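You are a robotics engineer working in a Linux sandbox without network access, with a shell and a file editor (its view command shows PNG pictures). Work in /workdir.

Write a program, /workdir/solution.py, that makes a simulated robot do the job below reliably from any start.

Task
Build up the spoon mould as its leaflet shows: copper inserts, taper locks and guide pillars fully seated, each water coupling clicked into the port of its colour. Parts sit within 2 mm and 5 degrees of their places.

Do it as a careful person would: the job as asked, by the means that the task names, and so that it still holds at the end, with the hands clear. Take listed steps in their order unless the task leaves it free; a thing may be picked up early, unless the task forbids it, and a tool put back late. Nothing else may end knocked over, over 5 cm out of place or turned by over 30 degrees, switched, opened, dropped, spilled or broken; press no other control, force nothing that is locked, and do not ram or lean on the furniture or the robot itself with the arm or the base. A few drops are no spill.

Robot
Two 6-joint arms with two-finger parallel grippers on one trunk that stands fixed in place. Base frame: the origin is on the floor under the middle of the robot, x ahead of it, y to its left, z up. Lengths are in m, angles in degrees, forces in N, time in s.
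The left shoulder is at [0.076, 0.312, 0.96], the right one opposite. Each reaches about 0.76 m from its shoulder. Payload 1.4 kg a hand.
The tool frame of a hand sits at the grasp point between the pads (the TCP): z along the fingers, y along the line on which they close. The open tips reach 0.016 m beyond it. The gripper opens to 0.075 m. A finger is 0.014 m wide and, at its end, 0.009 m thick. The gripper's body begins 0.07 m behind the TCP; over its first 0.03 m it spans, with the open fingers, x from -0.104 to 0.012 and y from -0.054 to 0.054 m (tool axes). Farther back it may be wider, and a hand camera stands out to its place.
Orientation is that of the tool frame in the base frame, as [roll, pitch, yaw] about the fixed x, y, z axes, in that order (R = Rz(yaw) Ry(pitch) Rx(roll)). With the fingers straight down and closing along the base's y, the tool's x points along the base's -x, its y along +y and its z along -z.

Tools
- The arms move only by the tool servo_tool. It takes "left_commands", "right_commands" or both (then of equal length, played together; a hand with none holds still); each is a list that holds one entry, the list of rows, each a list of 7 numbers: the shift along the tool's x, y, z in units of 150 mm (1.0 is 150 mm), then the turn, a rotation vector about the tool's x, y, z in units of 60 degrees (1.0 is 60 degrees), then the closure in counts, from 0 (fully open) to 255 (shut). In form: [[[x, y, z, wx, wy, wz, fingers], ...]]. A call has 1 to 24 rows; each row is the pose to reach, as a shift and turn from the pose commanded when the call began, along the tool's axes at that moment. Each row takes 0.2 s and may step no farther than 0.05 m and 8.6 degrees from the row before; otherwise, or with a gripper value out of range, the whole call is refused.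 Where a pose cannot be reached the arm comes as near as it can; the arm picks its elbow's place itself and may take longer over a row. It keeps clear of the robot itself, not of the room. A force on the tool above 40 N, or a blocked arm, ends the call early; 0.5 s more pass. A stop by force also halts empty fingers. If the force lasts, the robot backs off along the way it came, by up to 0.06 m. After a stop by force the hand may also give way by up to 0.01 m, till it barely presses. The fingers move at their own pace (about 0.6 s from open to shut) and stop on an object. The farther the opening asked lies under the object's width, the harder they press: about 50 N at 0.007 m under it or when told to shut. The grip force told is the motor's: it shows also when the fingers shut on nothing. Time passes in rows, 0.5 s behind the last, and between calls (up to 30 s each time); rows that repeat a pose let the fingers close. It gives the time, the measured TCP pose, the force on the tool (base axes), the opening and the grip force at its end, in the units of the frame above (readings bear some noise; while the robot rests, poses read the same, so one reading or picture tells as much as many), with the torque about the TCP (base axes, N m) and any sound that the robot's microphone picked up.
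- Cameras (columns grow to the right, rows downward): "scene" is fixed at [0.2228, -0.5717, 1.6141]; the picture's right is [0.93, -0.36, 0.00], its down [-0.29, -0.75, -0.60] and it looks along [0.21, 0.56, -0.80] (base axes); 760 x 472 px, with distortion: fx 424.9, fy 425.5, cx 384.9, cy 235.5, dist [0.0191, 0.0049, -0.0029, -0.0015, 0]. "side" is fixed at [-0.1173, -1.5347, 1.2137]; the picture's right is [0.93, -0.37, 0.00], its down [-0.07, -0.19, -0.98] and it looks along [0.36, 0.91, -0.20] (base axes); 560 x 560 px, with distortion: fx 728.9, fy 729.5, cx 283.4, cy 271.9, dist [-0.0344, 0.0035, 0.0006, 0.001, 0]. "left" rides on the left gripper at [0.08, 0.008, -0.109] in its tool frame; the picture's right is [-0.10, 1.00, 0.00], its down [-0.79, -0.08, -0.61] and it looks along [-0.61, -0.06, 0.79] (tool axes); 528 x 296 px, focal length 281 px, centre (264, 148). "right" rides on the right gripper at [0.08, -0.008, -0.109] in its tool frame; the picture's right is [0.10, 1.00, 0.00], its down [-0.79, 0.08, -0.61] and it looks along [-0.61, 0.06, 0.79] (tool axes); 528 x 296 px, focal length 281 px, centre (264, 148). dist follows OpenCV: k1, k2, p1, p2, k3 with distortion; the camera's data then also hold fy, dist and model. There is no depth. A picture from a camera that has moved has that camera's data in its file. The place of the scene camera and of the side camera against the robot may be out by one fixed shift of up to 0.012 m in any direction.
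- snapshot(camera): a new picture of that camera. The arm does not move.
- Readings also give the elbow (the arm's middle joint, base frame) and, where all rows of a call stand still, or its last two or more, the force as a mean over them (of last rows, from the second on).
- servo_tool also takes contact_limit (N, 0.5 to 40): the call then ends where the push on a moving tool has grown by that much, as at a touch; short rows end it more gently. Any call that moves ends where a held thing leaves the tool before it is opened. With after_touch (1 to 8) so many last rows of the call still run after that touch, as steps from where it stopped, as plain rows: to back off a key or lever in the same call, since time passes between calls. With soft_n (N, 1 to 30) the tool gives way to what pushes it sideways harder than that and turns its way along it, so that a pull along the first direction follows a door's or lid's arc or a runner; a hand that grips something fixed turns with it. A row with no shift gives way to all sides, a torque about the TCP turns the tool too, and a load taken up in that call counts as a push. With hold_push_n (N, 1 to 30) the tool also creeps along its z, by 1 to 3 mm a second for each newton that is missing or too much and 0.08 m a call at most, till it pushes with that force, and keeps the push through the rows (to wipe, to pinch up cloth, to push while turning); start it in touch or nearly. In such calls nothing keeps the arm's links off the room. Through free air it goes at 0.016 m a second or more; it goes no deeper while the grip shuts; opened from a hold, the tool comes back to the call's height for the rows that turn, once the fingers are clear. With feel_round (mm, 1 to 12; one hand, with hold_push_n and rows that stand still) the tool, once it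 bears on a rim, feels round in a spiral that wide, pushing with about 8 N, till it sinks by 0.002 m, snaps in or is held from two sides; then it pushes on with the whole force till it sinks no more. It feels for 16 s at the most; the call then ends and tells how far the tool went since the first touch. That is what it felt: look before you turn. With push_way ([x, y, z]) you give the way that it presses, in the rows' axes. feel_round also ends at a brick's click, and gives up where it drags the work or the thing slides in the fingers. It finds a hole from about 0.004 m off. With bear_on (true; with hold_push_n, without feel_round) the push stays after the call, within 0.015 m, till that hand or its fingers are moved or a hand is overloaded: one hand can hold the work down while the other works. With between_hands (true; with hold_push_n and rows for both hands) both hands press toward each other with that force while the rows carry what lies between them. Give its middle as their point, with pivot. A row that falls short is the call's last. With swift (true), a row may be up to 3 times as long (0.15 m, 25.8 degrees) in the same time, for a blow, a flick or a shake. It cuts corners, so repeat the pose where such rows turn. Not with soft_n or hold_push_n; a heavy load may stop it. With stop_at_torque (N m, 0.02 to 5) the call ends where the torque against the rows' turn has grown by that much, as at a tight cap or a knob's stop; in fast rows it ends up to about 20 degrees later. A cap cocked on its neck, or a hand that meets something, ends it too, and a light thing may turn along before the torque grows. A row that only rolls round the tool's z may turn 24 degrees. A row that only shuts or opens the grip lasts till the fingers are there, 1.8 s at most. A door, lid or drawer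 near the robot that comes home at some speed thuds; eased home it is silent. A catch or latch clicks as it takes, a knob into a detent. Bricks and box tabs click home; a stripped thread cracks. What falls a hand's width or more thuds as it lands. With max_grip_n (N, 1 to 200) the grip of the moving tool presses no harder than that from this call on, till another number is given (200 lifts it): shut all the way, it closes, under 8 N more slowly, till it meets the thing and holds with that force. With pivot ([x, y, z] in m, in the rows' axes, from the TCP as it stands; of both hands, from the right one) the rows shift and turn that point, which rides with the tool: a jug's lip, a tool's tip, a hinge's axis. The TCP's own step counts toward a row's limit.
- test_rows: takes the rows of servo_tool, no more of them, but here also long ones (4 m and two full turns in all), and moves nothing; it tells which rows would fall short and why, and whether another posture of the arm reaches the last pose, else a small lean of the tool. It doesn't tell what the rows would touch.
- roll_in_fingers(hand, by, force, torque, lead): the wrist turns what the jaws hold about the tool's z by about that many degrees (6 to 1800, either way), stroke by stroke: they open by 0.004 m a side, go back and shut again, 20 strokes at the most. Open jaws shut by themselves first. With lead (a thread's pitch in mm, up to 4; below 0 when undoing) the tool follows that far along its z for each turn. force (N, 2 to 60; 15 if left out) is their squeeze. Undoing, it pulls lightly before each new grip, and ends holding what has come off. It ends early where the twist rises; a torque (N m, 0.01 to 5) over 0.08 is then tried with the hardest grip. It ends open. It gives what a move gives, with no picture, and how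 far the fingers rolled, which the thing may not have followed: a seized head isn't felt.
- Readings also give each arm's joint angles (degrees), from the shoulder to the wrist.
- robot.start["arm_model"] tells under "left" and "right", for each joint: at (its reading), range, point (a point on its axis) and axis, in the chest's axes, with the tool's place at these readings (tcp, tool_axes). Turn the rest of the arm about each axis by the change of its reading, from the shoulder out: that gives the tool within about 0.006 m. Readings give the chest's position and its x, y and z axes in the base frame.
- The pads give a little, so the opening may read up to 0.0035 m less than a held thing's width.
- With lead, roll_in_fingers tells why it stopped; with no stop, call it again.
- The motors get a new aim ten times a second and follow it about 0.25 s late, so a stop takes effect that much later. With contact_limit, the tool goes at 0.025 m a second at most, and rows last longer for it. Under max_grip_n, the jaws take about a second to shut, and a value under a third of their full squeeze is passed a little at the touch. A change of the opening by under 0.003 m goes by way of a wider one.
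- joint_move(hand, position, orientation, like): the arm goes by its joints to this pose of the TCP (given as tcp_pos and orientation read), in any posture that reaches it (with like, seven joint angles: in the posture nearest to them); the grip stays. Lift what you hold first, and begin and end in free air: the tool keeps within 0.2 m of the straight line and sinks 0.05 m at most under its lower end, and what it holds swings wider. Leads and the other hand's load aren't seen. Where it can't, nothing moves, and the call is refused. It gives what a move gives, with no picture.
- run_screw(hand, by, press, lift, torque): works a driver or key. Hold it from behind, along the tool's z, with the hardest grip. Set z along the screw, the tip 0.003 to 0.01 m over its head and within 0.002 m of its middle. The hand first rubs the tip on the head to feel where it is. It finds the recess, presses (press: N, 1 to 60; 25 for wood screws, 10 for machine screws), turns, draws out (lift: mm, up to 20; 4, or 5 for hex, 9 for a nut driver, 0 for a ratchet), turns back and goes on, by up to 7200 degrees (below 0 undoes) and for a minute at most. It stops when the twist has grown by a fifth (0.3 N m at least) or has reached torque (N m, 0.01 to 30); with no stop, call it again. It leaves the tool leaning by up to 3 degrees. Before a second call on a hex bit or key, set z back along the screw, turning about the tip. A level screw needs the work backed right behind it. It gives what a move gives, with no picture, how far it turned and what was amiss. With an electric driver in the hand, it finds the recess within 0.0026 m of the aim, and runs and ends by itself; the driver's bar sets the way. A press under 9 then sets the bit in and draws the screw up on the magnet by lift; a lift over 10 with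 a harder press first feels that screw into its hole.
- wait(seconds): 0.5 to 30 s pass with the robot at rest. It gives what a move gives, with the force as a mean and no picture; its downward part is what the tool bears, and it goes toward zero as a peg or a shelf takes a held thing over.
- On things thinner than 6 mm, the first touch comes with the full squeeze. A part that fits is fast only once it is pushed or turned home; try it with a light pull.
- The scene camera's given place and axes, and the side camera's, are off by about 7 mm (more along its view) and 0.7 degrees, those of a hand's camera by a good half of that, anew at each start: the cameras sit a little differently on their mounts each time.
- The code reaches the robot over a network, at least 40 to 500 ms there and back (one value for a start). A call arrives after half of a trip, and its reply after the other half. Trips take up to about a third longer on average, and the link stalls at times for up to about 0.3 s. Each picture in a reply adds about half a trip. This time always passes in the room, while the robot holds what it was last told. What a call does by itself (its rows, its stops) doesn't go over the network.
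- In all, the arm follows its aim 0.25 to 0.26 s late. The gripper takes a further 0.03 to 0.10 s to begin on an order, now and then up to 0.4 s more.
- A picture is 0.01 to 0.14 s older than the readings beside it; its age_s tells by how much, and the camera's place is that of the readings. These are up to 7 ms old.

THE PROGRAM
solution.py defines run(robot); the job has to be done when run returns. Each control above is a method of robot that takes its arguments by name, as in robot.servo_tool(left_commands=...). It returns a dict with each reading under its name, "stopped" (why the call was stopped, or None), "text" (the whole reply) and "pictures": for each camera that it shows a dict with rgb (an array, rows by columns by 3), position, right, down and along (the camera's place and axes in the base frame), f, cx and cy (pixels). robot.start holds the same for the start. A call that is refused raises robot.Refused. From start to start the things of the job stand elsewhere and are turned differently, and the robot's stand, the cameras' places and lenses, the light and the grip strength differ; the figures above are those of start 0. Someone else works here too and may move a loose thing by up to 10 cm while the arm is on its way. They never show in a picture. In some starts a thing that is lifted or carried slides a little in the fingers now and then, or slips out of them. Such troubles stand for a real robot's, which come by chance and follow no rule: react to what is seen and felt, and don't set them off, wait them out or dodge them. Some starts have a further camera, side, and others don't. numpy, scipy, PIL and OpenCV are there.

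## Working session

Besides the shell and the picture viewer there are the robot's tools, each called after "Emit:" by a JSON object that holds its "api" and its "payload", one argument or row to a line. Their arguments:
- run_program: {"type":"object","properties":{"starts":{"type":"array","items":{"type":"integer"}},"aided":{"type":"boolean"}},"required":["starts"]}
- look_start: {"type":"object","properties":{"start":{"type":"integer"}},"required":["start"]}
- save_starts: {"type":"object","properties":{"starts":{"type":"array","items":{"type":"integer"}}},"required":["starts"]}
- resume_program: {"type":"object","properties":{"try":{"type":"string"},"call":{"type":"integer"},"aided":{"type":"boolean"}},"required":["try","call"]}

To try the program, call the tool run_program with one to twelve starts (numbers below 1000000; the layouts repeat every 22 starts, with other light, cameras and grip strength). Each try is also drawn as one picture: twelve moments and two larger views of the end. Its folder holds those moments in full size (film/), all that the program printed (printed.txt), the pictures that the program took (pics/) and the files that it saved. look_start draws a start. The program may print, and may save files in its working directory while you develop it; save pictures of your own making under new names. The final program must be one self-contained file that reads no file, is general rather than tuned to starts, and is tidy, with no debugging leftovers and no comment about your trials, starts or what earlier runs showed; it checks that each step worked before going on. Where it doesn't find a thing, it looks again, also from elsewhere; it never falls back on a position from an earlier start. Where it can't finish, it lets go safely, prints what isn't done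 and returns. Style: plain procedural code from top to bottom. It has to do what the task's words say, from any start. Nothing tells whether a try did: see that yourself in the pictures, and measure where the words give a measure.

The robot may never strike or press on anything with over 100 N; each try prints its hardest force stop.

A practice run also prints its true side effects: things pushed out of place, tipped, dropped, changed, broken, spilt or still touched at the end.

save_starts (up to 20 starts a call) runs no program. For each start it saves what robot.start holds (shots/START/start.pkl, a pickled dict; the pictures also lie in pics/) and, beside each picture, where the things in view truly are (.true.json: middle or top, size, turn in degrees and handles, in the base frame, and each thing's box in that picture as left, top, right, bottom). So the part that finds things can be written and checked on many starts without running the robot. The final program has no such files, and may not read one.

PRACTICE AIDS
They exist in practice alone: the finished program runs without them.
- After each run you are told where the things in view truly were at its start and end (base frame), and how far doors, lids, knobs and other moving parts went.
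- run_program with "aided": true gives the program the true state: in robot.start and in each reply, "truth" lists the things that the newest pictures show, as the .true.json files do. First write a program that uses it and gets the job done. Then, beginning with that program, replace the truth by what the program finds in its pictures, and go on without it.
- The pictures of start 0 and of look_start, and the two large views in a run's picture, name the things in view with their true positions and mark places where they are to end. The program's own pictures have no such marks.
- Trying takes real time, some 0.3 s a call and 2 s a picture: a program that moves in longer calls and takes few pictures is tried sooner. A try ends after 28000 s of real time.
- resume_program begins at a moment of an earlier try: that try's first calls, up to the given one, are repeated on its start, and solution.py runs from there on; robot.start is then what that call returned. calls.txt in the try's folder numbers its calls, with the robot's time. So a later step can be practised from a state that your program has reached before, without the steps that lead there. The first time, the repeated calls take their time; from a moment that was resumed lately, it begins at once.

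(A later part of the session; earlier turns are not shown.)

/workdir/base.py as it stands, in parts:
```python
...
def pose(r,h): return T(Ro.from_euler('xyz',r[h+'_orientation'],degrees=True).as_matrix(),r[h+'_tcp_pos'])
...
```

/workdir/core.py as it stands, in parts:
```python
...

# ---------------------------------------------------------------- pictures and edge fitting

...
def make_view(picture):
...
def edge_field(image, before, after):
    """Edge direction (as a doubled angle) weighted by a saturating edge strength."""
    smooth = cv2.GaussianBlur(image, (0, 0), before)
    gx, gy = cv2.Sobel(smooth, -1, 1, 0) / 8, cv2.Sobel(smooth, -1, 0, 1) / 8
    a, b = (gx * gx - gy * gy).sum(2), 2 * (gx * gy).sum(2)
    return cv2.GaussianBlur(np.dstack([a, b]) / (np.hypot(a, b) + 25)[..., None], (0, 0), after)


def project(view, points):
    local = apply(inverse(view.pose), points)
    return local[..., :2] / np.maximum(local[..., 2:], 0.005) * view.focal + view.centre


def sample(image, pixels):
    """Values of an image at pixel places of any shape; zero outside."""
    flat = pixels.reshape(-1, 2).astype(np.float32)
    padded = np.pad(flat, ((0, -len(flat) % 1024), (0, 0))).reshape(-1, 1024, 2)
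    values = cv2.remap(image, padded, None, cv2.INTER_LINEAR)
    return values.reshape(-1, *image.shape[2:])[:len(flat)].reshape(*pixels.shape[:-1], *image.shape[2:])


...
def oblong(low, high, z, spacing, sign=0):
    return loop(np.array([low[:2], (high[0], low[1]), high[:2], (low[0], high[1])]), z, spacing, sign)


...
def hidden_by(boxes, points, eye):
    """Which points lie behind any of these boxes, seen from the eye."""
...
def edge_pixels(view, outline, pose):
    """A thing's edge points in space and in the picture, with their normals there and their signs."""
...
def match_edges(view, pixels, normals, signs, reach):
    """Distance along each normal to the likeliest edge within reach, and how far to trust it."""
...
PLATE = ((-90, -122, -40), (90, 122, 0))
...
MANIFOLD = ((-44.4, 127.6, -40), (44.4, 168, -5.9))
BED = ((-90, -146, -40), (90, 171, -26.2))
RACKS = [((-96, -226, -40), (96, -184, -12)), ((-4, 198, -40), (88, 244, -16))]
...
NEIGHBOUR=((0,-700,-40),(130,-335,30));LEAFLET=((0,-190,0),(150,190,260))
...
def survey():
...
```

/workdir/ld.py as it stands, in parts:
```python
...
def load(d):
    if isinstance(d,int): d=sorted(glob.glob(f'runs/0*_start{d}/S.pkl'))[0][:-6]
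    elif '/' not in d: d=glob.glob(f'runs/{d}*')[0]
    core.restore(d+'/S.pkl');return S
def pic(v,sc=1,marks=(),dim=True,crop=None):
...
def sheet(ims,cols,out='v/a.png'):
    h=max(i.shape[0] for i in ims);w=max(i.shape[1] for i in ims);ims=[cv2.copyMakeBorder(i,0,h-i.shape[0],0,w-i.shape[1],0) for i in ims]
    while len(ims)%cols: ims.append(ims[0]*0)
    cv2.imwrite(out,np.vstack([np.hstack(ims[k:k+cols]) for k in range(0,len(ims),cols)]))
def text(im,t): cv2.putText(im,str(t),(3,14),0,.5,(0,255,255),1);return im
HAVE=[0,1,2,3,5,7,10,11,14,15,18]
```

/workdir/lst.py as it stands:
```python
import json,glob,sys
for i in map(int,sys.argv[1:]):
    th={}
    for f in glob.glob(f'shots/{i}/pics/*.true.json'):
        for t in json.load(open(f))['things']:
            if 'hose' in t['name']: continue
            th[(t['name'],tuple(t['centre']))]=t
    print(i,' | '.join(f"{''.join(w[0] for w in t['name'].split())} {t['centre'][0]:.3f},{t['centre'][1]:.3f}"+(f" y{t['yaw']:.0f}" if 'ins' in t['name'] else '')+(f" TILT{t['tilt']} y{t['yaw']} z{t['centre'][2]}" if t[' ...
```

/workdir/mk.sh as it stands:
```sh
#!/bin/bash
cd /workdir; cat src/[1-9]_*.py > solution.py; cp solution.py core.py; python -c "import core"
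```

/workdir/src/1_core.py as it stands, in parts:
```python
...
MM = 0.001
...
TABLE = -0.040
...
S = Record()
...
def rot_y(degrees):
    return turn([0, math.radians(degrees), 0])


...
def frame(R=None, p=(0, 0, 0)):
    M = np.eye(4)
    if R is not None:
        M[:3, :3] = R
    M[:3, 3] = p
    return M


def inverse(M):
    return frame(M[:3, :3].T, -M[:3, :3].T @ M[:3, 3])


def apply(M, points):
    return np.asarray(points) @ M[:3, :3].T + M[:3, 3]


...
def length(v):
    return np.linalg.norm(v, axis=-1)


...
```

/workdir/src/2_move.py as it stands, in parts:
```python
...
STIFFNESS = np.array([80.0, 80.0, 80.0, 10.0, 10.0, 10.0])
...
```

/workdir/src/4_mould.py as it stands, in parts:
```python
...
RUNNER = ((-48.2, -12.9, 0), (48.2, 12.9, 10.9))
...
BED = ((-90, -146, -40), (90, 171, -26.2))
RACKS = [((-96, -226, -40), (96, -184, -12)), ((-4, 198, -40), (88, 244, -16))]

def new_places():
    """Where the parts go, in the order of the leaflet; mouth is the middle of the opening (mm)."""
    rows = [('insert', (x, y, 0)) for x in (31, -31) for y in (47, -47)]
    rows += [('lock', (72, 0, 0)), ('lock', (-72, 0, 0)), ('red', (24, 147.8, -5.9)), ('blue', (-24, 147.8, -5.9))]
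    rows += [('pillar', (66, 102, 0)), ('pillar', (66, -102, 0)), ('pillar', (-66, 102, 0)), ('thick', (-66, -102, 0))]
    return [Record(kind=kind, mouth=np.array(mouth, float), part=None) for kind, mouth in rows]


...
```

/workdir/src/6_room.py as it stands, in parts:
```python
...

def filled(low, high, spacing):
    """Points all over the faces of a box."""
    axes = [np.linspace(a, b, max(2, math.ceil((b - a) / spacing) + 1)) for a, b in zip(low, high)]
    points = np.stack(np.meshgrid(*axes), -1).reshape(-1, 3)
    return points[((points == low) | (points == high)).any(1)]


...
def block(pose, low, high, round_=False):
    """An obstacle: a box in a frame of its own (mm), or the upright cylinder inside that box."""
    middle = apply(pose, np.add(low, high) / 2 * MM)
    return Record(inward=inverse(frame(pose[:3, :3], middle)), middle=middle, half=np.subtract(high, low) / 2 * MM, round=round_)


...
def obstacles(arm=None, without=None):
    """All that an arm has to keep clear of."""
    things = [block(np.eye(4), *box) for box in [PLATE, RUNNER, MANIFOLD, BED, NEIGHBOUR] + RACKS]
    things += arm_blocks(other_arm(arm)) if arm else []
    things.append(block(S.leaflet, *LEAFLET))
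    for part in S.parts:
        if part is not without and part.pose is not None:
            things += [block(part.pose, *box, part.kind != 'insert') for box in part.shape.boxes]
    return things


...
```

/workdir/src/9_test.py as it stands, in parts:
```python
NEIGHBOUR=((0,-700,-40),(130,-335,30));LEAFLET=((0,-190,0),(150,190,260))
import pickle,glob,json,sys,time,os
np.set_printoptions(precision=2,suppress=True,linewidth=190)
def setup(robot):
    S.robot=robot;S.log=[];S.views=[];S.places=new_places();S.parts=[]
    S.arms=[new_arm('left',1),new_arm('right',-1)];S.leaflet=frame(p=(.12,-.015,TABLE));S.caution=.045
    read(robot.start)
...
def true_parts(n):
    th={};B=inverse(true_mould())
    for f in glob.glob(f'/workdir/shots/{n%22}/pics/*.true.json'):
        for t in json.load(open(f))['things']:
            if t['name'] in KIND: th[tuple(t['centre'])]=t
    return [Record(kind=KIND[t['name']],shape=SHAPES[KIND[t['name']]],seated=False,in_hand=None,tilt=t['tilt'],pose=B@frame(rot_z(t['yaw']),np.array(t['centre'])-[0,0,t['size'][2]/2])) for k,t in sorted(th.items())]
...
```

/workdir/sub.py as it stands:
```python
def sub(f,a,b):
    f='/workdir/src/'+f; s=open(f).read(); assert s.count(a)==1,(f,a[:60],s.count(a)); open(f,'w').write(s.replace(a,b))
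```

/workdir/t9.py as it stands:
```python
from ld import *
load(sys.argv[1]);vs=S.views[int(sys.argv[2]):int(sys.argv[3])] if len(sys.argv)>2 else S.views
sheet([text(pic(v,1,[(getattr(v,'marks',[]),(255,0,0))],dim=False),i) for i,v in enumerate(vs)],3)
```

```bash
cd /workdir; d=$(ls -d runs/* | tail -1); cat $d/printed.txt; python t9.py $d
```

```text
insert left (30, 17.5, -90, -90) 1.8270618416627458
   refit 0.87 91 [ 0.71 -0.02 -0.5 ]
   at grip [-0.05  0.43  0.67  2.7  -0.15 -0.26]
   shut 0.0616 49.8
   hover pos [-2.44  0.69 21.53] rot [-0.02  0.34 -0.15] F [1.3, -1.9, -1.6] w 0.0616 
   placed [True, True] [ 0.12  0.32 -0.09 -2.42  0.41 -3.17]
   held 0.79 68 [-0.2 -0.6 -0.2  0.4  0.   0.7]
   held 0.81 132 [ 0.4 -0.6  0.1  0.4  0.1  0.5]
   seen pos [-3.41  0.57 16.81] rot [-0.27 -0.13 -0.61] F [1.3, -1.9, -1.6] w 0.0616 
   low pos [-1.12  0.41 15.21] rot [-0.26 -0.24  0.09] F [-14.2, 6.7, -4.0] w 0.0616 
   settle [-1.39 -0.02] 6.71
   settle [-0.05 -0.1 ] 0.44
   settled pos [ 3.69 -1.34 13.51] rot [-0.56 -1.12  0.14] F [1.2, -1.1, -5.3] w 0.0616 
   down pos [-1.11  0.87 -3.53] rot [0.13 0.51 0.2 ] F [-4.3, 0.9, -0.9] w 0.0616 
   in pos [ 0.95  0.24 -4.05] rot [ 0.03 -0.01 -0.04] F [8.6, -4.5, -2.8] w 0.0616 
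   relax pos [ 0.67  0.27 -4.42] rot [0.01 0.04 0.04] F [1.5, -1.3, 0.4] w 0.0616 
   final 0.9032258 [  0.27  -0.15 -13.13]
lock left (15, 12, -165, -105) 1.3749999999999996
   refit 0.99 69 [-0.14 -0.8   0.24]
   at grip [ 0.22 -0.16 -0.74  2.1  -2.19  3.08]
   shut 0.0259 49.5
   hover pos [-1.15 -0.65 11.29] rot [ 0.36 -0.02 -0.18] F [-0.9, 0.3, 1.7] w 0.0259 
   placed [True, True] [ 0.23  0.14 -0.01 -0.67  1.31 -1.23]
   held 0.94 49 [-0.4  0.6  0.1 -1.   0.2  0.7]
   held 0.9 78 [-0.4  0.6  0.1 -1.1  0.2  0.9]
   seen pos [-0.32  0.33  8.64] rot [ 1.08  0.46 -0.2 ] F [-0.9, 0.3, 1.7] w 0.0259 
   low pos [-1.71 -0.89  0.66] rot [0.24 0.61 0.17] F [11.0, -5.9, -2.8] w 0.0259 
   settle [-0.28  0.49] 2.09
   settle [-0.85 -0.02] 3.98
   settle [ 0.23 -0.01] 1.07
   settle [ 0.04 -0.02] 0.18
   settled pos [ 0.18 -0.03  0.02] rot [0.51 0.1  0.21] F [-2.5, 1.8, -1.5] w 0.0259 
   down pos [-0.7   0.44 -2.09] rot [0.63 0.34 0.3 ] F [-7.2, 5.1, 1.2] w 0.0259 
   in pos [ 0.41 -0.2  -7.49] rot [ 0.31 -0.18 -0.14] F [5.9, -4.2, 7.1] w 0.0259 
   push5 pos [-0.14 -0.08 -8.73] rot [ 0.35 -0.01 -0.28] F [1.3, -1.7, 10.0] w 0.0259 
   push12 pos [ -0.99  -0.09 -10.6 ] rot [ 0.34  0.25 -0.27] F [3.0, -3.4, 15.5] w 0.0259 
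   relax pos [-0.27 -0.35 -8.7 ] rot [ 0.27  0.03 -0.21] F [-0.3, -0.5, 3.6] w 0.0259 
   final 0.8826918 [  0.15   0.04 -12.75]
blue left (25, 17, 120, -165) 1.2517996747241273
   refit 0.73 91 [ 0.71 -0.54  0.42]
   at grip [ 0.16  0.08  0.4  -0.27 -0.87  1.42]
   shut 0.0183 49.9
   hover pos [-2.61  0.89 11.22] rot [0.32 0.62 0.09] F [0.3, 0.0, 2.3] w 0.0183 
   placed [True, True] [ 0.17  0.15  0.16 -0.86  0.46 -0.85]
   held 0.79 56 [-0.2 -4.5  0.1  2.7 -0.1 -1. ]
   held 0.77 88 [-0.2 -2.4  0.1  1.3 -0.1  1.3]
   seen pos [-3.94  1.32  8.38] rot [-1.89  0.07  0.15] F [0.3, 0.0, 2.3] w 0.0183 
   low pos [-0.53  1.63  7.88] rot [-0.03  0.23  0.18] F [-10.7, 2.5, -0.2] w 0.0183 
   settle [-0.84 -0.45] 4.34
   settle [0.15 0.05] 0.76
   settle [-0.09  0.05] 0.45
   settled pos [ 3.06 -0.76  9.34] rot [-0.64 -0.44  0.09] F [-0.8, 0.5, -2.2] w 0.0183 
   down pos [-1.23 -0.04 -2.03] rot [-0.45  0.9   0.14] F [-9.1, 0.5, 0.9] w 0.0183 
   in pos [-0.24 -1.17 -8.49] rot [-0.58  0.39  0.  ] F [4.6, -0.4, 6.5] w 0.0183 
   push4 pos [ -0.66  -1.08 -10.68] rot [-0.58  0.39 -0.  ] F [4.8, 0.3, 9.4] w 0.0183 
   SAID 162.5 heard: snap
   push8 pos [ -1.18  -1.09 -16.03] rot [-0.55  0.21 -0.03] F [2.2, 0.4, 10.8] w 0.0183 
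   push12 pos [ -1.53  -1.03 -17.03] rot [-0.54  0.32  0.01] F [3.1, -0.3, 15.8] w 0.0183 
   push16 pos [ -2.3   -1.19 -18.71] rot [-0.49  0.52 -0.04] F [1.0, 0.6, 18.5] w 0.0183 
   push20 pos [ -2.58  -1.32 -19.33] rot [-0.48  0.59 -0.07] F [-0.2, 0.3, 22.6] w 0.0183 
   push25 pos [ -5.51  -1.44 -22.18] rot [-0.39  1.08 -0.15] F [-0.7, 0.7, 26.2] w 0.0183 
   relax pos [ -2.16  -2.09 -15.91] rot [-0.53  0.26 -0.14] F [-4.4, 1.4, 1.7] w 0.0183 
   final 0.84126985 [  0.22  -0.11 -15.05]
pillar right (45, 40, -30, 105) 1.1910070680119662
   refit 0.9 111 [ 2.22 -1.25 -0.57]
   at grip [ 0.08  0.19 -0.42  0.37  0.09 -0.61]
   shut 0.0149 50.1
   hover pos [-1.31 -5.32 11.92] rot [-0.3   0.29 -0.19] F [2.6, 1.1, 1.2] w 0.0149 
   placed [True, True] [-0.18  0.28 -0.2  -0.52 -1.88 -2.06]
   held 0.88 78 [-0.3  1.1  0.3 -1.2  0.1  0.9]
   held 0.85 146 [-0.1  0.1  0.1 -0.1  0.2 -1.6]
   seen pos [-2.04 -6.67 11.19] rot [-0.18  0.35 -0.32] F [2.6, 1.1, 1.2] w 0.0149 
   low pos [ 5.99 -2.46 15.96] rot [ 0.52 -1.04 -0.48] F [-9.0, -4.8, 0.6] w 0.0149 
   settle [ 0.04 -1.35] 4.9
   settle [ 0.26 -0.23] 1.57
   settle [0.63 0.19] 3.3
   settle [-0.01  0.15] 0.55
   settled pos [ 3.86  2.54 16.07] rot [ 1.39 -0.56  0.73] F [-1.7, -0.6, -1.7] w 0.0149 
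   down pos [-0.89  0.13 -1.75] rot [0.73 0.99 0.61] F [-7.1, -3.1, 1.5] w 0.0149 
   in pos [ 1.66 -0.64 -3.63] rot [ 0.15 -0.08 -0.02] F [0.7, 1.1, 12.2] w 0.0149 
   push5 pos [ -0.41  -1.23 -27.25] rot [-0.1   0.06 -0.04] F [-0.4, 0.3, 5.8] w 0.0149 
   push12 pos [ -1.54  -1.83 -30.91] rot [-0.26  0.38 -0.02] F [-1.6, 0.8, 12.7] w 0.0149 
   relax pos [ -0.64  -1.34 -28.02] rot [-0.1   0.13 -0.09] F [-3.9, -2.5, 0.0] w 0.0149 
   final 0.8789152 [  0.12  -0.   -25.78]
```

```bash
cd /workdir; python - <<'E'
from ld import *
load('015')
prev=None
for l in S.log:
    if l[0]=='follow':
        _,n,last,aim,q,way,run,w=l
        print(n[0],w or 0,'q3 %3.0f'%q[2],'run',(run*way).round(1),'short',((last-q)*way).round(2),'lag',(aim-q).round(2))
print([a.drag for a in S.arms])
E
```

```text
l 0 q3 116 run [ 66.8  26.4  13.1 -62.8  23.9  68.9] short [-0.1  -0.17 -0.5  -0.2   0.06 -0.21] lag [ 0.25  1.49  0.43 -1.12  1.41  0.86]
l 0 q3 114 run [-2.8  8.7 -2.  -8.  -0.9 -2.9] short [ 0.23 -0.13 -0.06  0.38 -0.18 -0.32] lag [-0.49  1.47 -1.13 -1.63 -1.12 -0.64]
l 4.0 q3  54 run [-12.7  35.2   3.3  -4.   -9.5 -22.4] short [-0.11  0.27  0.05  0.49 -0.26 -0.25] lag [-0.24  0.26 -0.11 -3.66 -0.61 -0.62]
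r 0 q3  50 run [ 46.3  55.5 -52.4 -30.3 -32.5 -19. ] short [-0.11  0.53  0.59 -0.6   0.14  0.03] lag [ 0.13  1.89 -2.05 -0.75 -1.32 -1.06]
l 4.0 q3  53 run [ 0.   1.8 -2.5  1.1  0.5  0.5] short [ 0.    0.98  1.44  0.76  0.1  -0.12] lag [-0.    1.04 -3.54  0.19  1.9   0.87]
l 4.0 q3  53 run [0.  0.  0.  1.3 0.  0. ] short [ 0.   -0.    0.   -0.16 -0.   -0.  ] lag [-0.   -1.92 -1.24 -0.68  0.4   0.09]
l 4.0 q3  53 run [0.  2.2 0.  0.  0.  0. ] short [ 0.   0.4  0.  -0.   0.  -0. ] lag [-0.    0.77 -1.25 -1.75  0.51  0.04]
l 4.0 q3  53 run [ 0.  -0.2  1.1 -1.5  0.  -0.2] short [ 0.    0.09  0.74  0.63  0.   -0.1 ] lag [-0.   -3.39  0.61 -3.89  0.51 -0.69]
l 0 q3  46 run [ 0.  -1.9 -7.8  9.7  0.   0. ] short [0.   0.16 0.29 0.65 0.   0.  ] lag [ 0.01 -1.87 -1.89  2.05  0.07  0.14]
r 0 q3 102 run [-46.6 -56.   68.1  31.   34.1  18.8] short [ 0.04 -0.54  0.38 -0.27  0.08 -0.01] lag [-0.36 -1.3   1.36  0.81  1.28  1.01]
l 0 q3 109 run [ -19.6  -32.6   63.6   -6.3  -26.  -102.4] short [ 0.38  0.15 -0.02 -0.34  0.35  0.5 ] lag [-0.67 -1.92  0.78 -1.18 -1.56 -1.28]
l 0 q3 113 run [ 1.8  6.5  3.3 -9.8  0.   1.5] short [ 0.25 -0.37 -0.43 -0.54  0.   -0.43] lag [ 0.57  1.57  0.36 -0.88  0.22  0.57]
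l 1.0 q3  62 run [25.  30.4  3.7 -5.1 18.1 95.3] short [-0.24 -0.05  0.24  0.19 -0.19 -0.11] lag [ 0.16  1.43  0.71 -1.56  1.18  0.76]
r 0 q3 112 run [ 50.8  16.7   9.5 -62.1 -23.4  -0.9] short [ 0.07 -0.14 -0.38 -0.03 -0.02 -0.13] lag [ 0.27  1.37  0.71 -1.14 -1.2  -0.9 ]
l 1.0 q3  64 run [-0.3 -0.9  2.4 -2.4 -0.7  0.1] short [ 0.16  0.9   0.49  0.26 -0.03 -0.33] lag [-0.57 -3.05  1.03 -1.72 -1.3   0.51]
l 1.0 q3  65 run [ 0.   0.   0.   1.3 -1.3  0. ] short [ 0.    0.   -0.   -0.69 -0.    0.  ] lag [-0.05 -0.34 -0.76  0.77 -1.32  0.03]
l 1.0 q3  65 run [0.  0.  0.  1.3 0.  0. ] short [ 0.    0.    0.   -0.19  0.   -0.  ] lag [-0.05 -0.34 -0.6   1.26 -0.   -0.08]
l 1.0 q3  65 run [0.  0.  0.  1.3 0.  0. ] short [ 0.    0.   -0.   -0.23  0.    0.  ] lag [-0.05 -0.34 -0.61  1.22 -0.    0.01]
l 1.0 q3  65 run [0.  0.8 0.  0.  0.  0. ] short [ 0.    0.58 -0.    0.    0.   -0.  ] lag [-0.05  2.05 -0.65 -0.01 -0.   -0.14]
l 1.0 q3  66 run [-0.1  0.3  1.9 -2.8 -0.5 -0.3] short [ 0.13  0.24  0.62  0.86  0.34 -0.1 ] lag [-0.55  1.71  1.31 -2.4  -1.66 -0.83]
l 0 q3  59 run [ 0.  -3.1 -5.9  9.   0.   0. ] short [ 0.    0.18 -0.82 -0.39  0.    0.  ] lag [-0.04 -1.99 -0.87  1.2  -0.01  0.07]
r 0 q3 102 run [-50.7 -16.4 -10.1  62.1  23.6   0.9] short [ 0.23 -0.54 -0.34  0.28 -0.01 -0.31] lag [-0.56 -1.14 -1.3   1.28  1.22  0.7 ]
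l 0 q3 111 run [-12.4 -25.5  52.2 -32.6  10.1  15. ] short [-0.04  0.07 -0.13  0.13  0.01  0.07] lag [-0.37 -1.94  0.75 -1.52  1.32  0.91]
l 0 q3 109 run [-1.7  8.8 -2.2 -6.9 -0.4 -1.6] short [ 0.01 -0.37 -0.32 -0.07 -0.28 -0.39] lag [-0.41  1.44 -1.13 -1.36 -1.04 -0.54]
l 0.4 q3  70 run [ -7.5  22.    1.7  -2.6 -34.9 -93.1] short [ 0.15 -0.21  0.22  0.3   0.31  0.16] lag [-0.55  1.35  0.98 -1.77 -1.7  -0.98]
r 0 q3  89 run [ 81.3  30.1 -12.2 -56.3  14.6  48.5] short [ 0.03 -0.14 -0.39  0.36  0.01 -0.15] lag [ 0.26  1.33 -1.15 -1.52  1.24  0.86]
l 0.4 q3  67 run [ 0.9  1.4 -2.2  0.9  1.9  0.4] short [ 0.21  0.08 -0.31 -0.62  0.07  0.02] lag [ 0.53  1.58 -1.11  0.81  1.33  0.88]
l 0.4 q3  67 run [0.  0.  0.  1.3 1.3 0. ] short [ 0.    0.    0.   -0.05  0.05 -0.  ] lag [-0.06 -0.25 -0.03  1.37  1.32 -0.01]
l 0.4 q3  67 run [0.  0.  0.  1.3 0.  0. ] short [ 0.    0.    0.   -0.12  0.    0.  ] lag [-0.06 -0.25 -0.25  1.3  -0.1   0.01]
l 0.4 q3  67 run [0.  1.9 0.  0.  0.  0. ] short [ 0.    0.59 -0.    0.    0.   -0.  ] lag [-0.06  2.12 -0.32  0.04 -0.07 -0.04]
l 0.4 q3  68 run [ 0.2  0.2  2.3 -3.4  0.6  0. ] short [ 0.06 -0.01  1.08  1.48  0.65  0.  ] lag [ 0.38  1.52  1.91 -3.03  1.94  0.03]
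l 0 q3  64 run [ 0.  -3.5 -5.4  8.9  0.   0. ] short [ 0.   -0.33 -0.07  0.27  0.    0.  ] lag [-0.02 -1.56 -1.18  1.75 -0.04  0.07]
r 0 q3 102 run [-81.5 -29.7  13.4  56.5 -14.9 -49.2] short [ 0.   -0.41 -0.1   0.21  0.12  0.17] lag [-0.4  -1.11  0.87  1.29 -1.33 -1.21]
l 0 q3 102 run [-37.9 -50.7  37.5  26.5  18.9  40.5] short [ 0.08 -0.62 -0.12 -0.38  0.03  0.15] lag [-0.52 -1.17  0.78  1.18  1.36  1.02]
r 0 q3 114 run [ 79.8  27.2  11.2 -42.7  43.7 115.6] short [-0.11 -0.29 -0.36 -0.21 -0.06 -0.15] lag [ 0.12  1.14  0.59 -1.06  1.17  0.81]
r 0 q3 117 run [ -6.2   3.9   3.7 -13.9  -0.4  -8.5] short [ 0.05 -0.07  0.27  0.41 -0.16 -0.24] lag [-0.45  1.27  1.11 -1.62 -1.09 -0.85]
r 1.2 q3  63 run [-22.   37.    6.2 -29.1 -36.8 -71.4] short [-0.26 -0.09  0.21  0.57 -0.07 -0.15] lag [-0.16  0.71  0.8  -2.89 -1.09 -0.87]
l 0 q3  73 run [ 46.1  42.8 -29.2 -48.7 -23.2 -10.9] short [-0.15 -0.09  0.15  0.04 -0.09 -0.23] lag [ 0.17  1.57 -1.38 -1.54 -1.33 -0.63]
r 1.2 q3  62 run [ 0.5  1.2 -0.9 -0.7  0.1  0.2] short [ 0.45  0.68 -0.37 -0.1  -0.01 -0.06] lag [ 0.65  1.45 -1.39 -2.37  1.29  0.86]
r 1.2 q3  62 run [ 0.   0.   0.   0.  -1.3  0. ] short [ 0.    0.   -0.    0.    0.18  0.  ] lag [-0.07 -0.47 -0.57 -0.95 -1.34  0.11]
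r 1.2 q3  62 run [ 0.   0.   0.   1.3 -1.3  0. ] short [ 0.    0.    0.    0.51 -0.08 -0.  ] lag [-0.07 -0.47 -0.44  0.64 -1.09 -0.02]
r 1.2 q3  62 run [ 0.   0.   0.   1.3 -1.3  0. ] short [ 0.    0.    0.    0.3  -0.17  0.  ] lag [-0.07 -0.47 -0.56  0.44 -0.99  0.02]
r 1.2 q3  62 run [0.  2.3 0.  0.  0.  0. ] short [ 0.   0.7 -0.   0.  -0.  -0. ] lag [-0.07  1.68 -0.65 -1.07  0.01 -0.1 ]
r 1.2 q3  63 run [ 0.4  1.8  2.6 -5.   1.5  0. ] short [0.1  1.78 1.73 3.36 0.2  0.  ] lag [ 0.3   2.76  2.39 -5.84  1.49 -0.02]
r 0 q3  61 run [ 0.  -4.1 -4.   8.1  0.   0. ] short [ 0.    0.3  -0.45  0.48  0.    0.  ] lag [-0.07 -1.69 -0.97  1.63 -0.01  0.07]
l 0 q3 102 run [-46.2 -42.3  29.4  48.6  23.3  11.3] short [-0.03 -0.42  0.22 -0.39 -0.01 -0.14] lag [-0.44 -1.18  1.09  1.05  1.33  0.77]
r 0 q3 102 run [-51.9 -56.5  47.   62.4  -6.4 -35.2] short [ 0.41 -0.25  0.3  -0.34  0.16  0.18] lag [-0.74 -1.24  1.28  0.95 -1.39 -1.15]
[{1: array([0.28, 1.64, 0.93, 1.33, 1.34, 0.87]), -1: array([0.46, 1.48, 1.28, 1.51, 1.39, 0.79])}, {1: array([0.2 , 1.5 , 1.07, 1.19, 1.21, 0.92]), -1: array([0.46, 1.41, 1.29, 1.5 , 1.28, 1.02])}]
```

```bash
cd /workdir
python - <<'E'
import json,glob
for n in range(22):
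    th={}
    for f in glob.glob(f'/workdir/shots/{n}/pics/*.true.json'):
        for t in json.load(open(f))['things']:
            th[t['name']]=t
    print(n,[(k,t['centre'],t['size'],t['yaw'],t['tilt']) for k,t in th.items() if not any(w in k for w in('insert','pillar','lock','coupling','hose'))])
E
cat > t10.py <<'E'
from ld import *
ims=[]
for n in map(int,sys.argv[1:]):
    s=pickle.load(open(sorted(glob.glob(f'runs/0*_start{n}/S.pkl'))[0],'rb'))
    y,x=np.meshgrid(np.arange(.4,-.55,-.0015),np.arange(.42,-.30,-.0015));P=np.dstack([x,y,0*x+TABLE]);C=[]
    for v in s['views'][1:]:
        U=project(v,P);c=sample(v.rgb,U).astype(np.float32);c[(sample(v.free,U)==0)|(apply(inverse(v.pose),P)[...,2]<.05)]=np.nan;C.append(c)
    C=np.array(C);g=np.nan_to_num(C[...,1]/(C[...,0]+C[...,2]+20),nan=-1);im=np.nan_to_num(np.take_along_axis(C,g.argmax(0)[None,...,None],0)[0]).astype(np.uint8)[...,::-1].copy()
    px=lambda a,b:(int((.4-b*MM)/.0015),int((.42-a*MM)/.0015))
    for lo,hi in [PLATE,BED,MANIFOLD,NEIGHBOUR]+RACKS: cv2.rectangle(im,px(*lo[:2]),px(*hi[:2]),(0,0,255),1)
    ims.append(text(im,n))
sheet(ims,2)
E
python t10.py 0 1 14 15
```

```text
0 []
1 []
2 []
3 []
4 []
5 []
6 []
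7 []
8 []
9 []
10 []
11 []
12 []
13 []
14 []
15 [('mould leaflet', [0.622, -0.335, 0.873], [0.42, 0.193, 0.265], -135.0, 0)]
16 []
17 []
18 []
19 []
20 []
21 []
```

View /workdir/v/a.png

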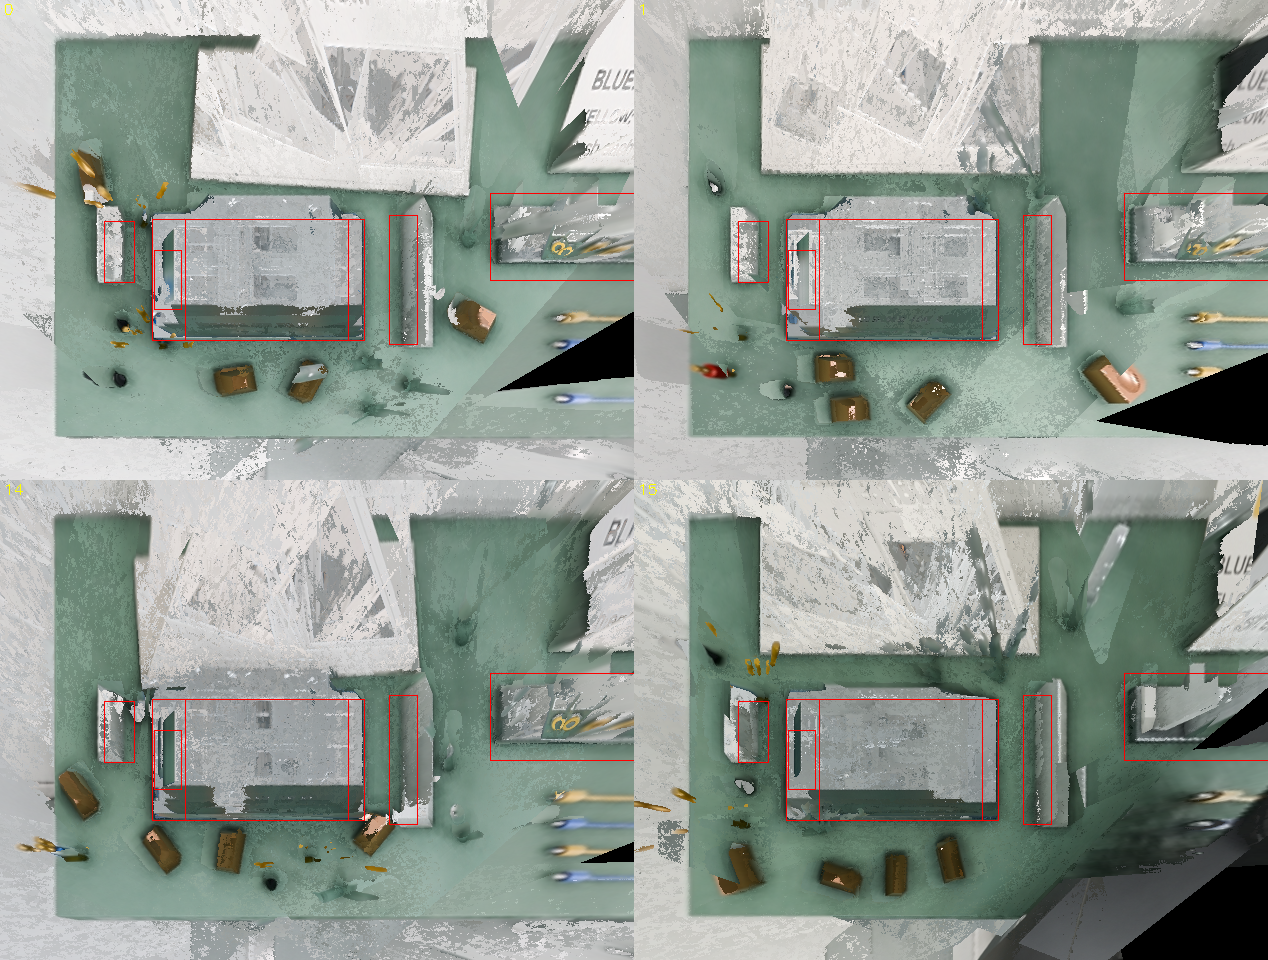

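```bash
cd /workdir; python lst.py 15 14 18; cat > t11.py <<'E'
from ld import *
s=pickle.load(open('shots/0/start.pkl','rb'));v=make_view(s['pictures']['scene'])
for u in((141,148),(236,131),(275,440),(146,440),(255,300)):
    r=v.pose[:3,:3]@np.r_[(np.array(u)-v.centre)/v.focal,1];print(u,v.pose[:3,3]+r*(.893-v.pose[2,3])/r[2])
V=[]
for n in (0,1,2,3,5,14,15,18):
    s=pickle.load(open(sorted(glob.glob(f'runs/0*_start{n}/S.pkl'))[0],'rb'))
    for v in s['views'][1:]:
        v.image=cv2.GaussianBlur(np.sqrt(v.rgb.astype(np.float32)*255),(0,0),.6);V.append(v)
def box(b):
    lo,hi=(b[0],b[2],-40),(b[1],b[3],b[4])
    return oblong(lo,hi,b[4],12,-1)
for b0,sg in (([-98,98,-232,-188,-14],-1),([-4,88,205,247,-16],1)):
    b=np.array(b0,float)
    for reach in(8,6,4,3,2,2):
        A=[];y=[];W=[]
        for v in V:
            if sg*v.pose[1,3]<-.15: continue
            P,U,N,sn=edge_pixels(v,lambda e:box(b),np.eye(4));g,w=match_edges(v,U,N,sn,reach)
            J=np.array([((edge_pixels(v,lambda e:box(b+d*.01),np.eye(4))[1]-U)*N).sum(1)/.01 if len(box(b+d*.01))==len(U) else 0*g for d in np.eye(5)]).T
            A.append(J);y.append(g);W.append(w*(sample(v.free,U)>0))
        A=np.vstack(A);y=np.concatenate(y);W=np.concatenate(W)
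        b+=least_squares(lambda x:np.r_[(A@x-y)*W,x*.1],np.zeros(5),loss='cauchy',f_scale=reach/3).x;print(b,(W*(abs(y)<1)).sum()/(W>0).sum())
E
python t11.py
```

```text
15 bwc 0.647,-0.078 | ci 0.282,-0.105 y-31 | ci 0.322,-0.032 y134 | ci 0.379,0.028 y-152 | ci 0.489,0.119 y-23 | gp 0.424,-0.352 | gp 0.452,-0.002 | gp 0.491,-0.282 | ml 0.622,-0.335 | rwc 0.535,0.073 | tl 0.570,0.032 | tl 0.740,-0.072 | tgp 0.403,-0.484
14 bwc 0.477,0.273 | ci 0.487,0.055 y-10 | ci 0.488,0.155 y-143 | ci 0.513,-0.160 y-39 | ci 0.568,0.278 y-146 | gp 0.428,-0.109 | gp 0.509,-0.295 | gp 0.615,-0.273 | rwc 0.476,-0.067 | tl 0.438,-0.006 | tl 0.692,0.193 | tgp 0.805,-0.292
18 bwc 0.408,0.285 | ci 0.409,-0.155 y-154 | ci 0.420,-0.085 y6 | ci 0.420,-0.006 y-53 | ci 0.484,0.281 y-8 | gp 0.526,-0.296 | gp 0.622,-0.138 | gp 0.691,0.007 | rwc 0.476,0.181 | tl 0.497,0.344 | tl 0.790,0.302 | tgp 0.489,-0.216
(141, 148) [-0.05  0.4   0.89]
(236, 131) [0.18 0.38 0.89]
(275, 440) [ 0.11 -0.38  0.89]
(146, 440) [-0.07 -0.31  0.89]
(255, 300) [ 0.13 -0.13  0.89]
[-100.19   95.99 -228.28 -194.46  -11.44] 0.08535323509803185
[-100.01   99.57 -224.61 -199.43  -13.57] 0.2353537745729706
[-100.01   99.66 -222.39 -200.03  -13.82] 0.6738070533389137
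[-100.     99.82 -221.06 -200.05  -13.78] 0.7591960437982824
[ -99.97   99.99 -220.49 -200.07  -13.71] 0.812695447757964
[ -99.99  100.01 -220.   -200.07  -13.72] 0.8174631350996067
[ -5.    90.41 205.   253.91 -17.52] 0.25870084374900754
[ -3.76  92.56 211.49 254.65 -19.23] 0.5428982850735781
[ -3.3   93.31 213.77 254.89 -19.82] 0.7727721807524914
[ -3.2   93.47 214.11 254.94 -19.97] 0.9586466815456528
[ -3.22  93.43 214.12 254.94 -19.95] 0.9809453312200479
[ -3.22  93.44 214.12 254.94 -19.95] 0.9819504937932642
```

```bash
cd /workdir; sed -i 's/-98,98,-232,-188,-14/-100,100,-240,-200,-14/; s/(8,6,4,3,2,2)/(4,3,2,2)/' t11.py; python t11.py | sed -n 9p; cat > t12.py <<'E'
from ld import *
ims=[]
for n,c in((0,'side'),(0,'scene'),(13,'scene'),(15,'scene')):
    s=pickle.load(open(f'shots/{n}/start.pkl','rb'));v=make_view(s['pictures'][c])
    P=np.vstack([oblong((-80,-400),(160,400),z,12)[:,:3] for z in(890,830)])*MM
    ims.append(pic(v,1,[(project(v,P),(255,0,0))],dim=False))
sheet(ims,2)
E
python t12.py
```

```text
[-100.14   99.84 -248.62 -200.06  -13.56] 0.9438059020740717
```

View /workdir/v/a.png

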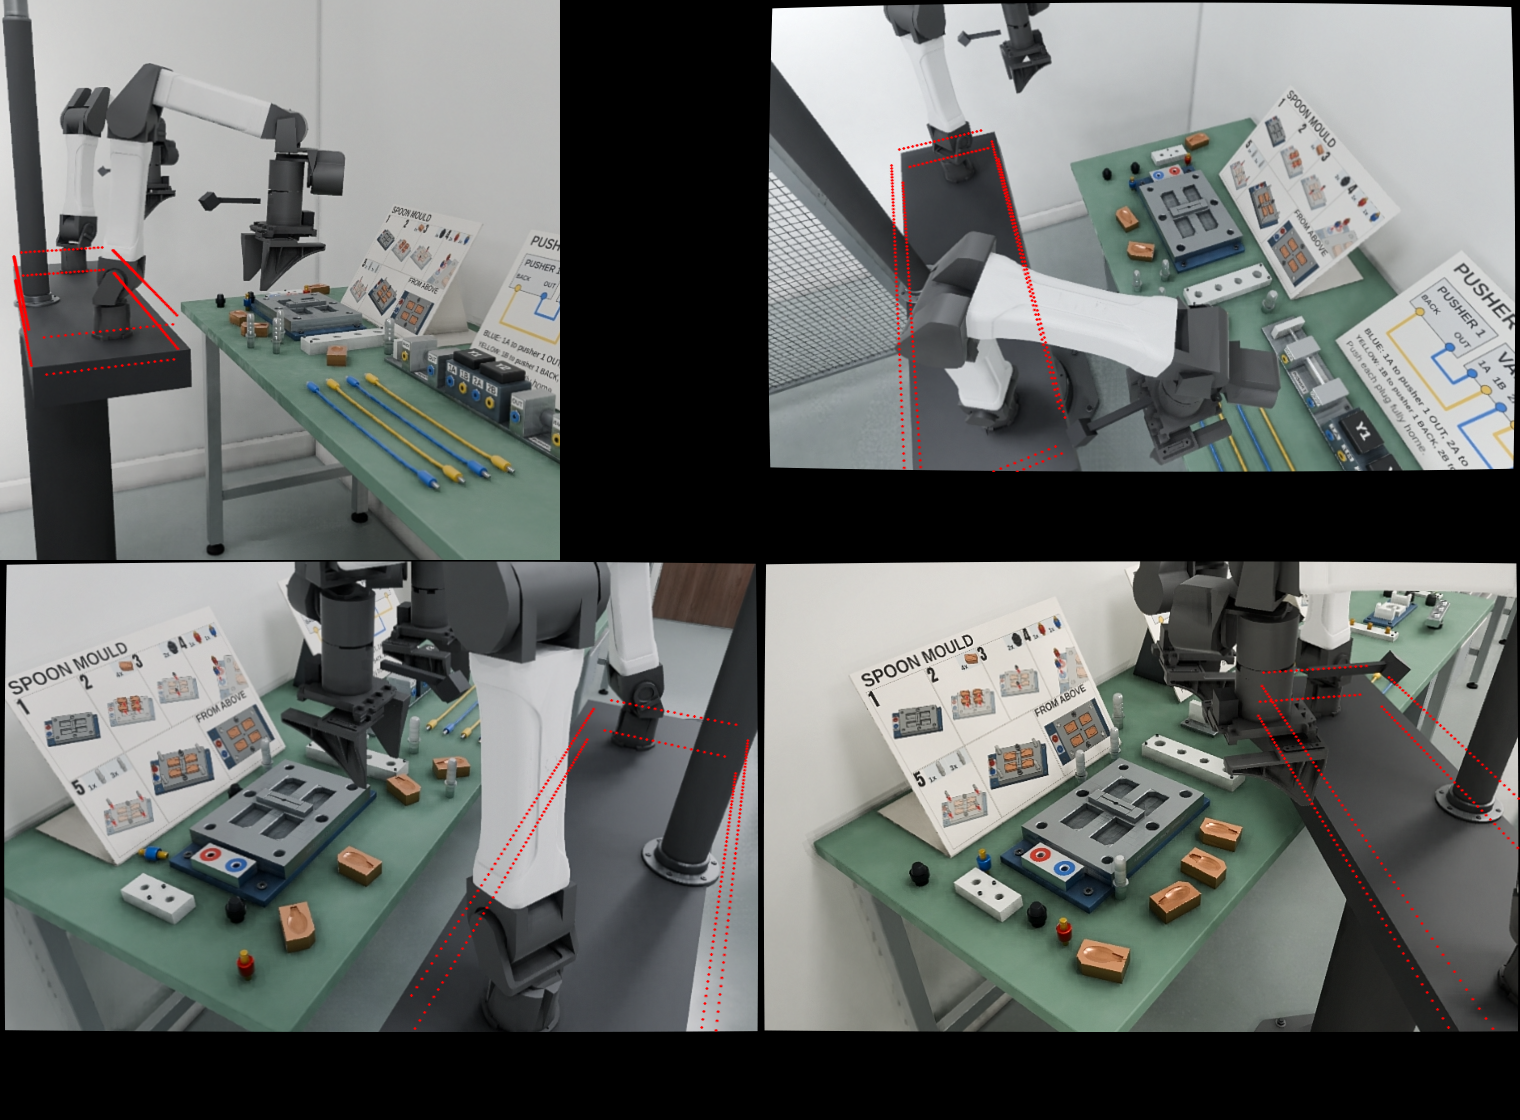

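```bash
cd /workdir; python - <<'E'
from sub import sub
sub('4_mould.py',"RACKS = [((-96, -226, -40), (96, -184, -12)), ((-4, 198, -40), (88, 244, -16))]","""RACKS = [((-100, -248.6, -40), (100, -200, -13.6)), ((-3.2, 214.1, -40), (93.4, 255, -20))]
# The next work place: its rig, its leaflet and its hoses.
NEIGHBOURS = [((15, -800, -40), (130, -338, 35)), ((150, -800, -40), (360, -410, 230)), ((-195, -800, -40), (-40, -415, -24))]
TABLE_LOW, TABLE_HIGH = np.array([-235, -420]), np.array([300, 315])""")
sub('6_room.py',"[PLATE, RUNNER, MANIFOLD, BED, NEIGHBOUR] + RACKS]","[PLATE, RUNNER, MANIFOLD, BED] + RACKS + NEIGHBOURS]\n    things += [block(S.base, *box) for box in TRUNK]")
sub('6_room.py',"    things.append(block(S.leaflet, *LEAFLET))\n","    things.append(block(S.leaflet, *LEAFLET))\n")
sub('6_room.py',"def filled(","""# The robot's beam and the feet of its arms, with a berth (base frame, mm).
TRUNK = [((-100, -460, 600), (195, 460, 850)), ((-30, 220, 850), (150, 380, 1040)), ((-30, -380, 850), (150, -220, 1040))]
# The leaflet's face in a frame of its own, whose z runs up the sheet from the middle of its lower edge.
LEAFLET, LEAFLET_LEAN = ((0, -210, 0), (60, 210, 297)), 27


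def filled(""")
sub('9_test.py',"NEIGHBOUR=((0,-700,-40),(130,-335,30));LEAFLET=((0,-190,0),(150,190,260))\n","")
sub('9_test.py',"S.leaflet=frame(p=(.12,-.015,TABLE))","S.leaflet=frame(rot_y(27),(.125,-.04,TABLE))")
E
./mk.sh; cat >> ld.py <<'E'
def old(n):
    s=pickle.load(open(sorted(glob.glob(f'runs/0*_start{n}/S.pkl'))[0],'rb'))
    S.base=s['first_base'];S.places=new_places();S.log=[];S.arms=s['arms'];S.views=s['views'][1:];S.parts=[]
    for v in S.views: v.image=cv2.GaussianBlur(np.sqrt(v.rgb.astype(np.float32)*255),(0,0),.6);v.ridges=edge_field(v.image,.8,1.3)
    return true_parts(n)
E
cat > t13.py <<'E'
from ld import *
D={}
FIX=[PLATE,MANIFOLD,BED]+RACKS
for n in HAVE:
    T=old(n)
    for arm in('left','right'):
        vs=[v for v in S.views if v.arm.name==arm]
        def col(P):
            o=[]
            for v in vs:
                U=project(v,P);ok=(sample(v.free,U)>0)&~hidden_by(FIX,P/MM,v.pose[:3,3]/MM);c=np.log(sample(cv2.blur(v.rgb.astype(np.float32),(2,2)),U)+6)[ok];o.append(np.c_[c[:,0]-c[:,1],c[:,2]-c[:,1],c[:,1]])
            return np.vstack(o)
        g=np.stack(np.meshgrid(np.arange(-.22,.1,.01),np.arange(-.33,.3,.01),[TABLE]),-1).reshape(-1,3);g=g[(g[:,0]<-.1)|(np.abs(g[:,1])>.26)];tb=col(g);ref=np.median(tb,0);D.setdefault('ref',[]).append(ref[None])
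        D.setdefault('table',[]).append(tb-ref)
        D.setdefault('plate',[]).append(col(np.array([[x,y,.001] for x in(-.08,-.06,.06,.08) for y in(-.06,-.03,.03,.06)]))-ref)
        D.setdefault('bed',[]).append(col(np.array([[x,y,-.026] for x in(-.08,-.05,.05,.08) for y in(-.14,.165,.135)]))-ref)
        for p in T:
            if p.tilt: continue
            for z in {'insert':(8,23),'lock':(17,),'red':(7,23,39),'blue':(7,23,39)}.get(p.kind,(12,40,60)):
                D.setdefault((p.kind.replace('thick','pillar'),z),[]).append(col(apply(p.pose,np.array([[a,b,z] for a in(-2,2) for b in(-2,2)])*MM))-ref)
for k,d in D.items():
    d=np.vstack(d);print(str(k).ljust(16),len(d),*[np.percentile(d[:,i],[3,10,50,90,97]) for i in range(3)])
E
python t13.py
```

```text
ref              22 [-0.22 -0.19 -0.14 -0.11 -0.09] [-0.15 -0.14 -0.09 -0.06 -0.03] [4.79 4.99 5.1  5.19 5.21]
table            46437 [-0.1  -0.06  0.    0.35  0.46] [-0.49 -0.13  0.    0.03  0.06] [-0.86 -0.44  0.    0.14  0.23]
plate            1816 [0.09 0.09 0.12 0.16 0.2 ] [0.06 0.07 0.09 0.12 0.15] [-0.07 -0.02  0.06  0.16  0.27]
bed              616 [-0.25 -0.23 -0.18 -0.08  0.07] [0.15 0.26 0.33 0.36 0.4 ] [-1.09 -0.9  -0.43 -0.22 -0.08]
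('pillar', 12)   956 [-0.18 -0.15 -0.07  0.09  0.11] [-0.06 -0.05  0.    0.07  0.09] [-0.54 -0.42 -0.21  0.01  0.11]
('pillar', 40)   1239 [-0.02  0.02  0.08  0.14  0.17] [-0.    0.02  0.07  0.1   0.13] [-0.35 -0.23 -0.04  0.12  0.2 ]
('pillar', 60)   1169 [-0.    0.04  0.09  0.14  0.18] [0.   0.03 0.07 0.1  0.13] [-0.17 -0.13 -0.    0.13  0.2 ]
('insert', 8)    876 [0.28 0.33 0.41 0.5  0.58] [-0.63 -0.52 -0.16 -0.07 -0.01] [-0.74 -0.61 -0.1   0.1   0.23]
('insert', 23)   904 [0.22 0.33 0.42 0.52 0.56] [-0.22 -0.19 -0.13 -0.06  0.03] [-0.2  -0.16 -0.05  0.16  0.26]
('lock', 17)     395 [-0.12 -0.07  0.02  0.1   0.15] [0.01 0.06 0.12 0.17 0.19] [-2.35 -2.17 -1.83 -1.33  0.11]
('blue', 7)      140 [-0.95 -0.55  0.02  0.2   0.23] [-1.24 -0.98 -0.1   0.46  0.58] [-1.4  -1.28 -0.98 -0.68 -0.44]
('blue', 23)     182 [-2.15 -2.09 -1.26 -0.25  0.06] [0.14 0.44 0.67 0.79 0.82] [-1.16 -1.03 -0.8  -0.31 -0.12]
('blue', 39)     182 [0.22 0.26 0.34 0.43 0.49] [-1.92 -1.3  -0.56 -0.17 -0.09] [-0.71 -0.59 -0.26  0.02  0.08]
('red', 7)       223 [0.13 0.19 0.46 1.27 1.5 ] [-1.69 -1.47 -0.6  -0.17  0.02] [-2.16 -1.85 -1.2  -0.86 -0.69]
('red', 23)      249 [0.52 0.94 1.81 2.37 2.61] [-1.43 -0.97 -0.41 -0.08  0.06] [-2.9  -2.67 -1.89 -0.69 -0.4 ]
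('red', 39)      249 [0.28 0.32 0.4  0.52 0.62] [-2.35 -1.54 -0.69 -0.33 -0.16] [-0.74 -0.63 -0.32  0.02  0.12]
```

```bash
cd /workdir; cat > t14.py <<'E'
from ld import *
ims=[]
for n in(7,11):
    T=old(n)
    for p in T:
        if p.tilt:
            c=apply(p.pose,[0,0,.011 if p.kind=='blue' else .01]);o=sorted([v for v in S.views if sample(v.free,project(v,c)[None])[0]],key=lambda v:length(v.pose[:3,3]-c))
            ims+=[text(pic(v,5,dim=False,crop=(project(v,c),300,300)),n) for v in o[:5]]
load('015')
for v in S.views:
    if hasattr(v,'marks') and v.arm.name=='left': ims.append(pic(v,2.5,dim=False,crop=(np.mean(v.marks,0),300,300)))
for v in S.views[:1]:
    P=S.parts[3];M=true_parts(0)[3].pose
sheet(ims[:25],5)
E
python t14.py; ls runs/006_start0/pics/*.png | wc -l
```

```text
31
```

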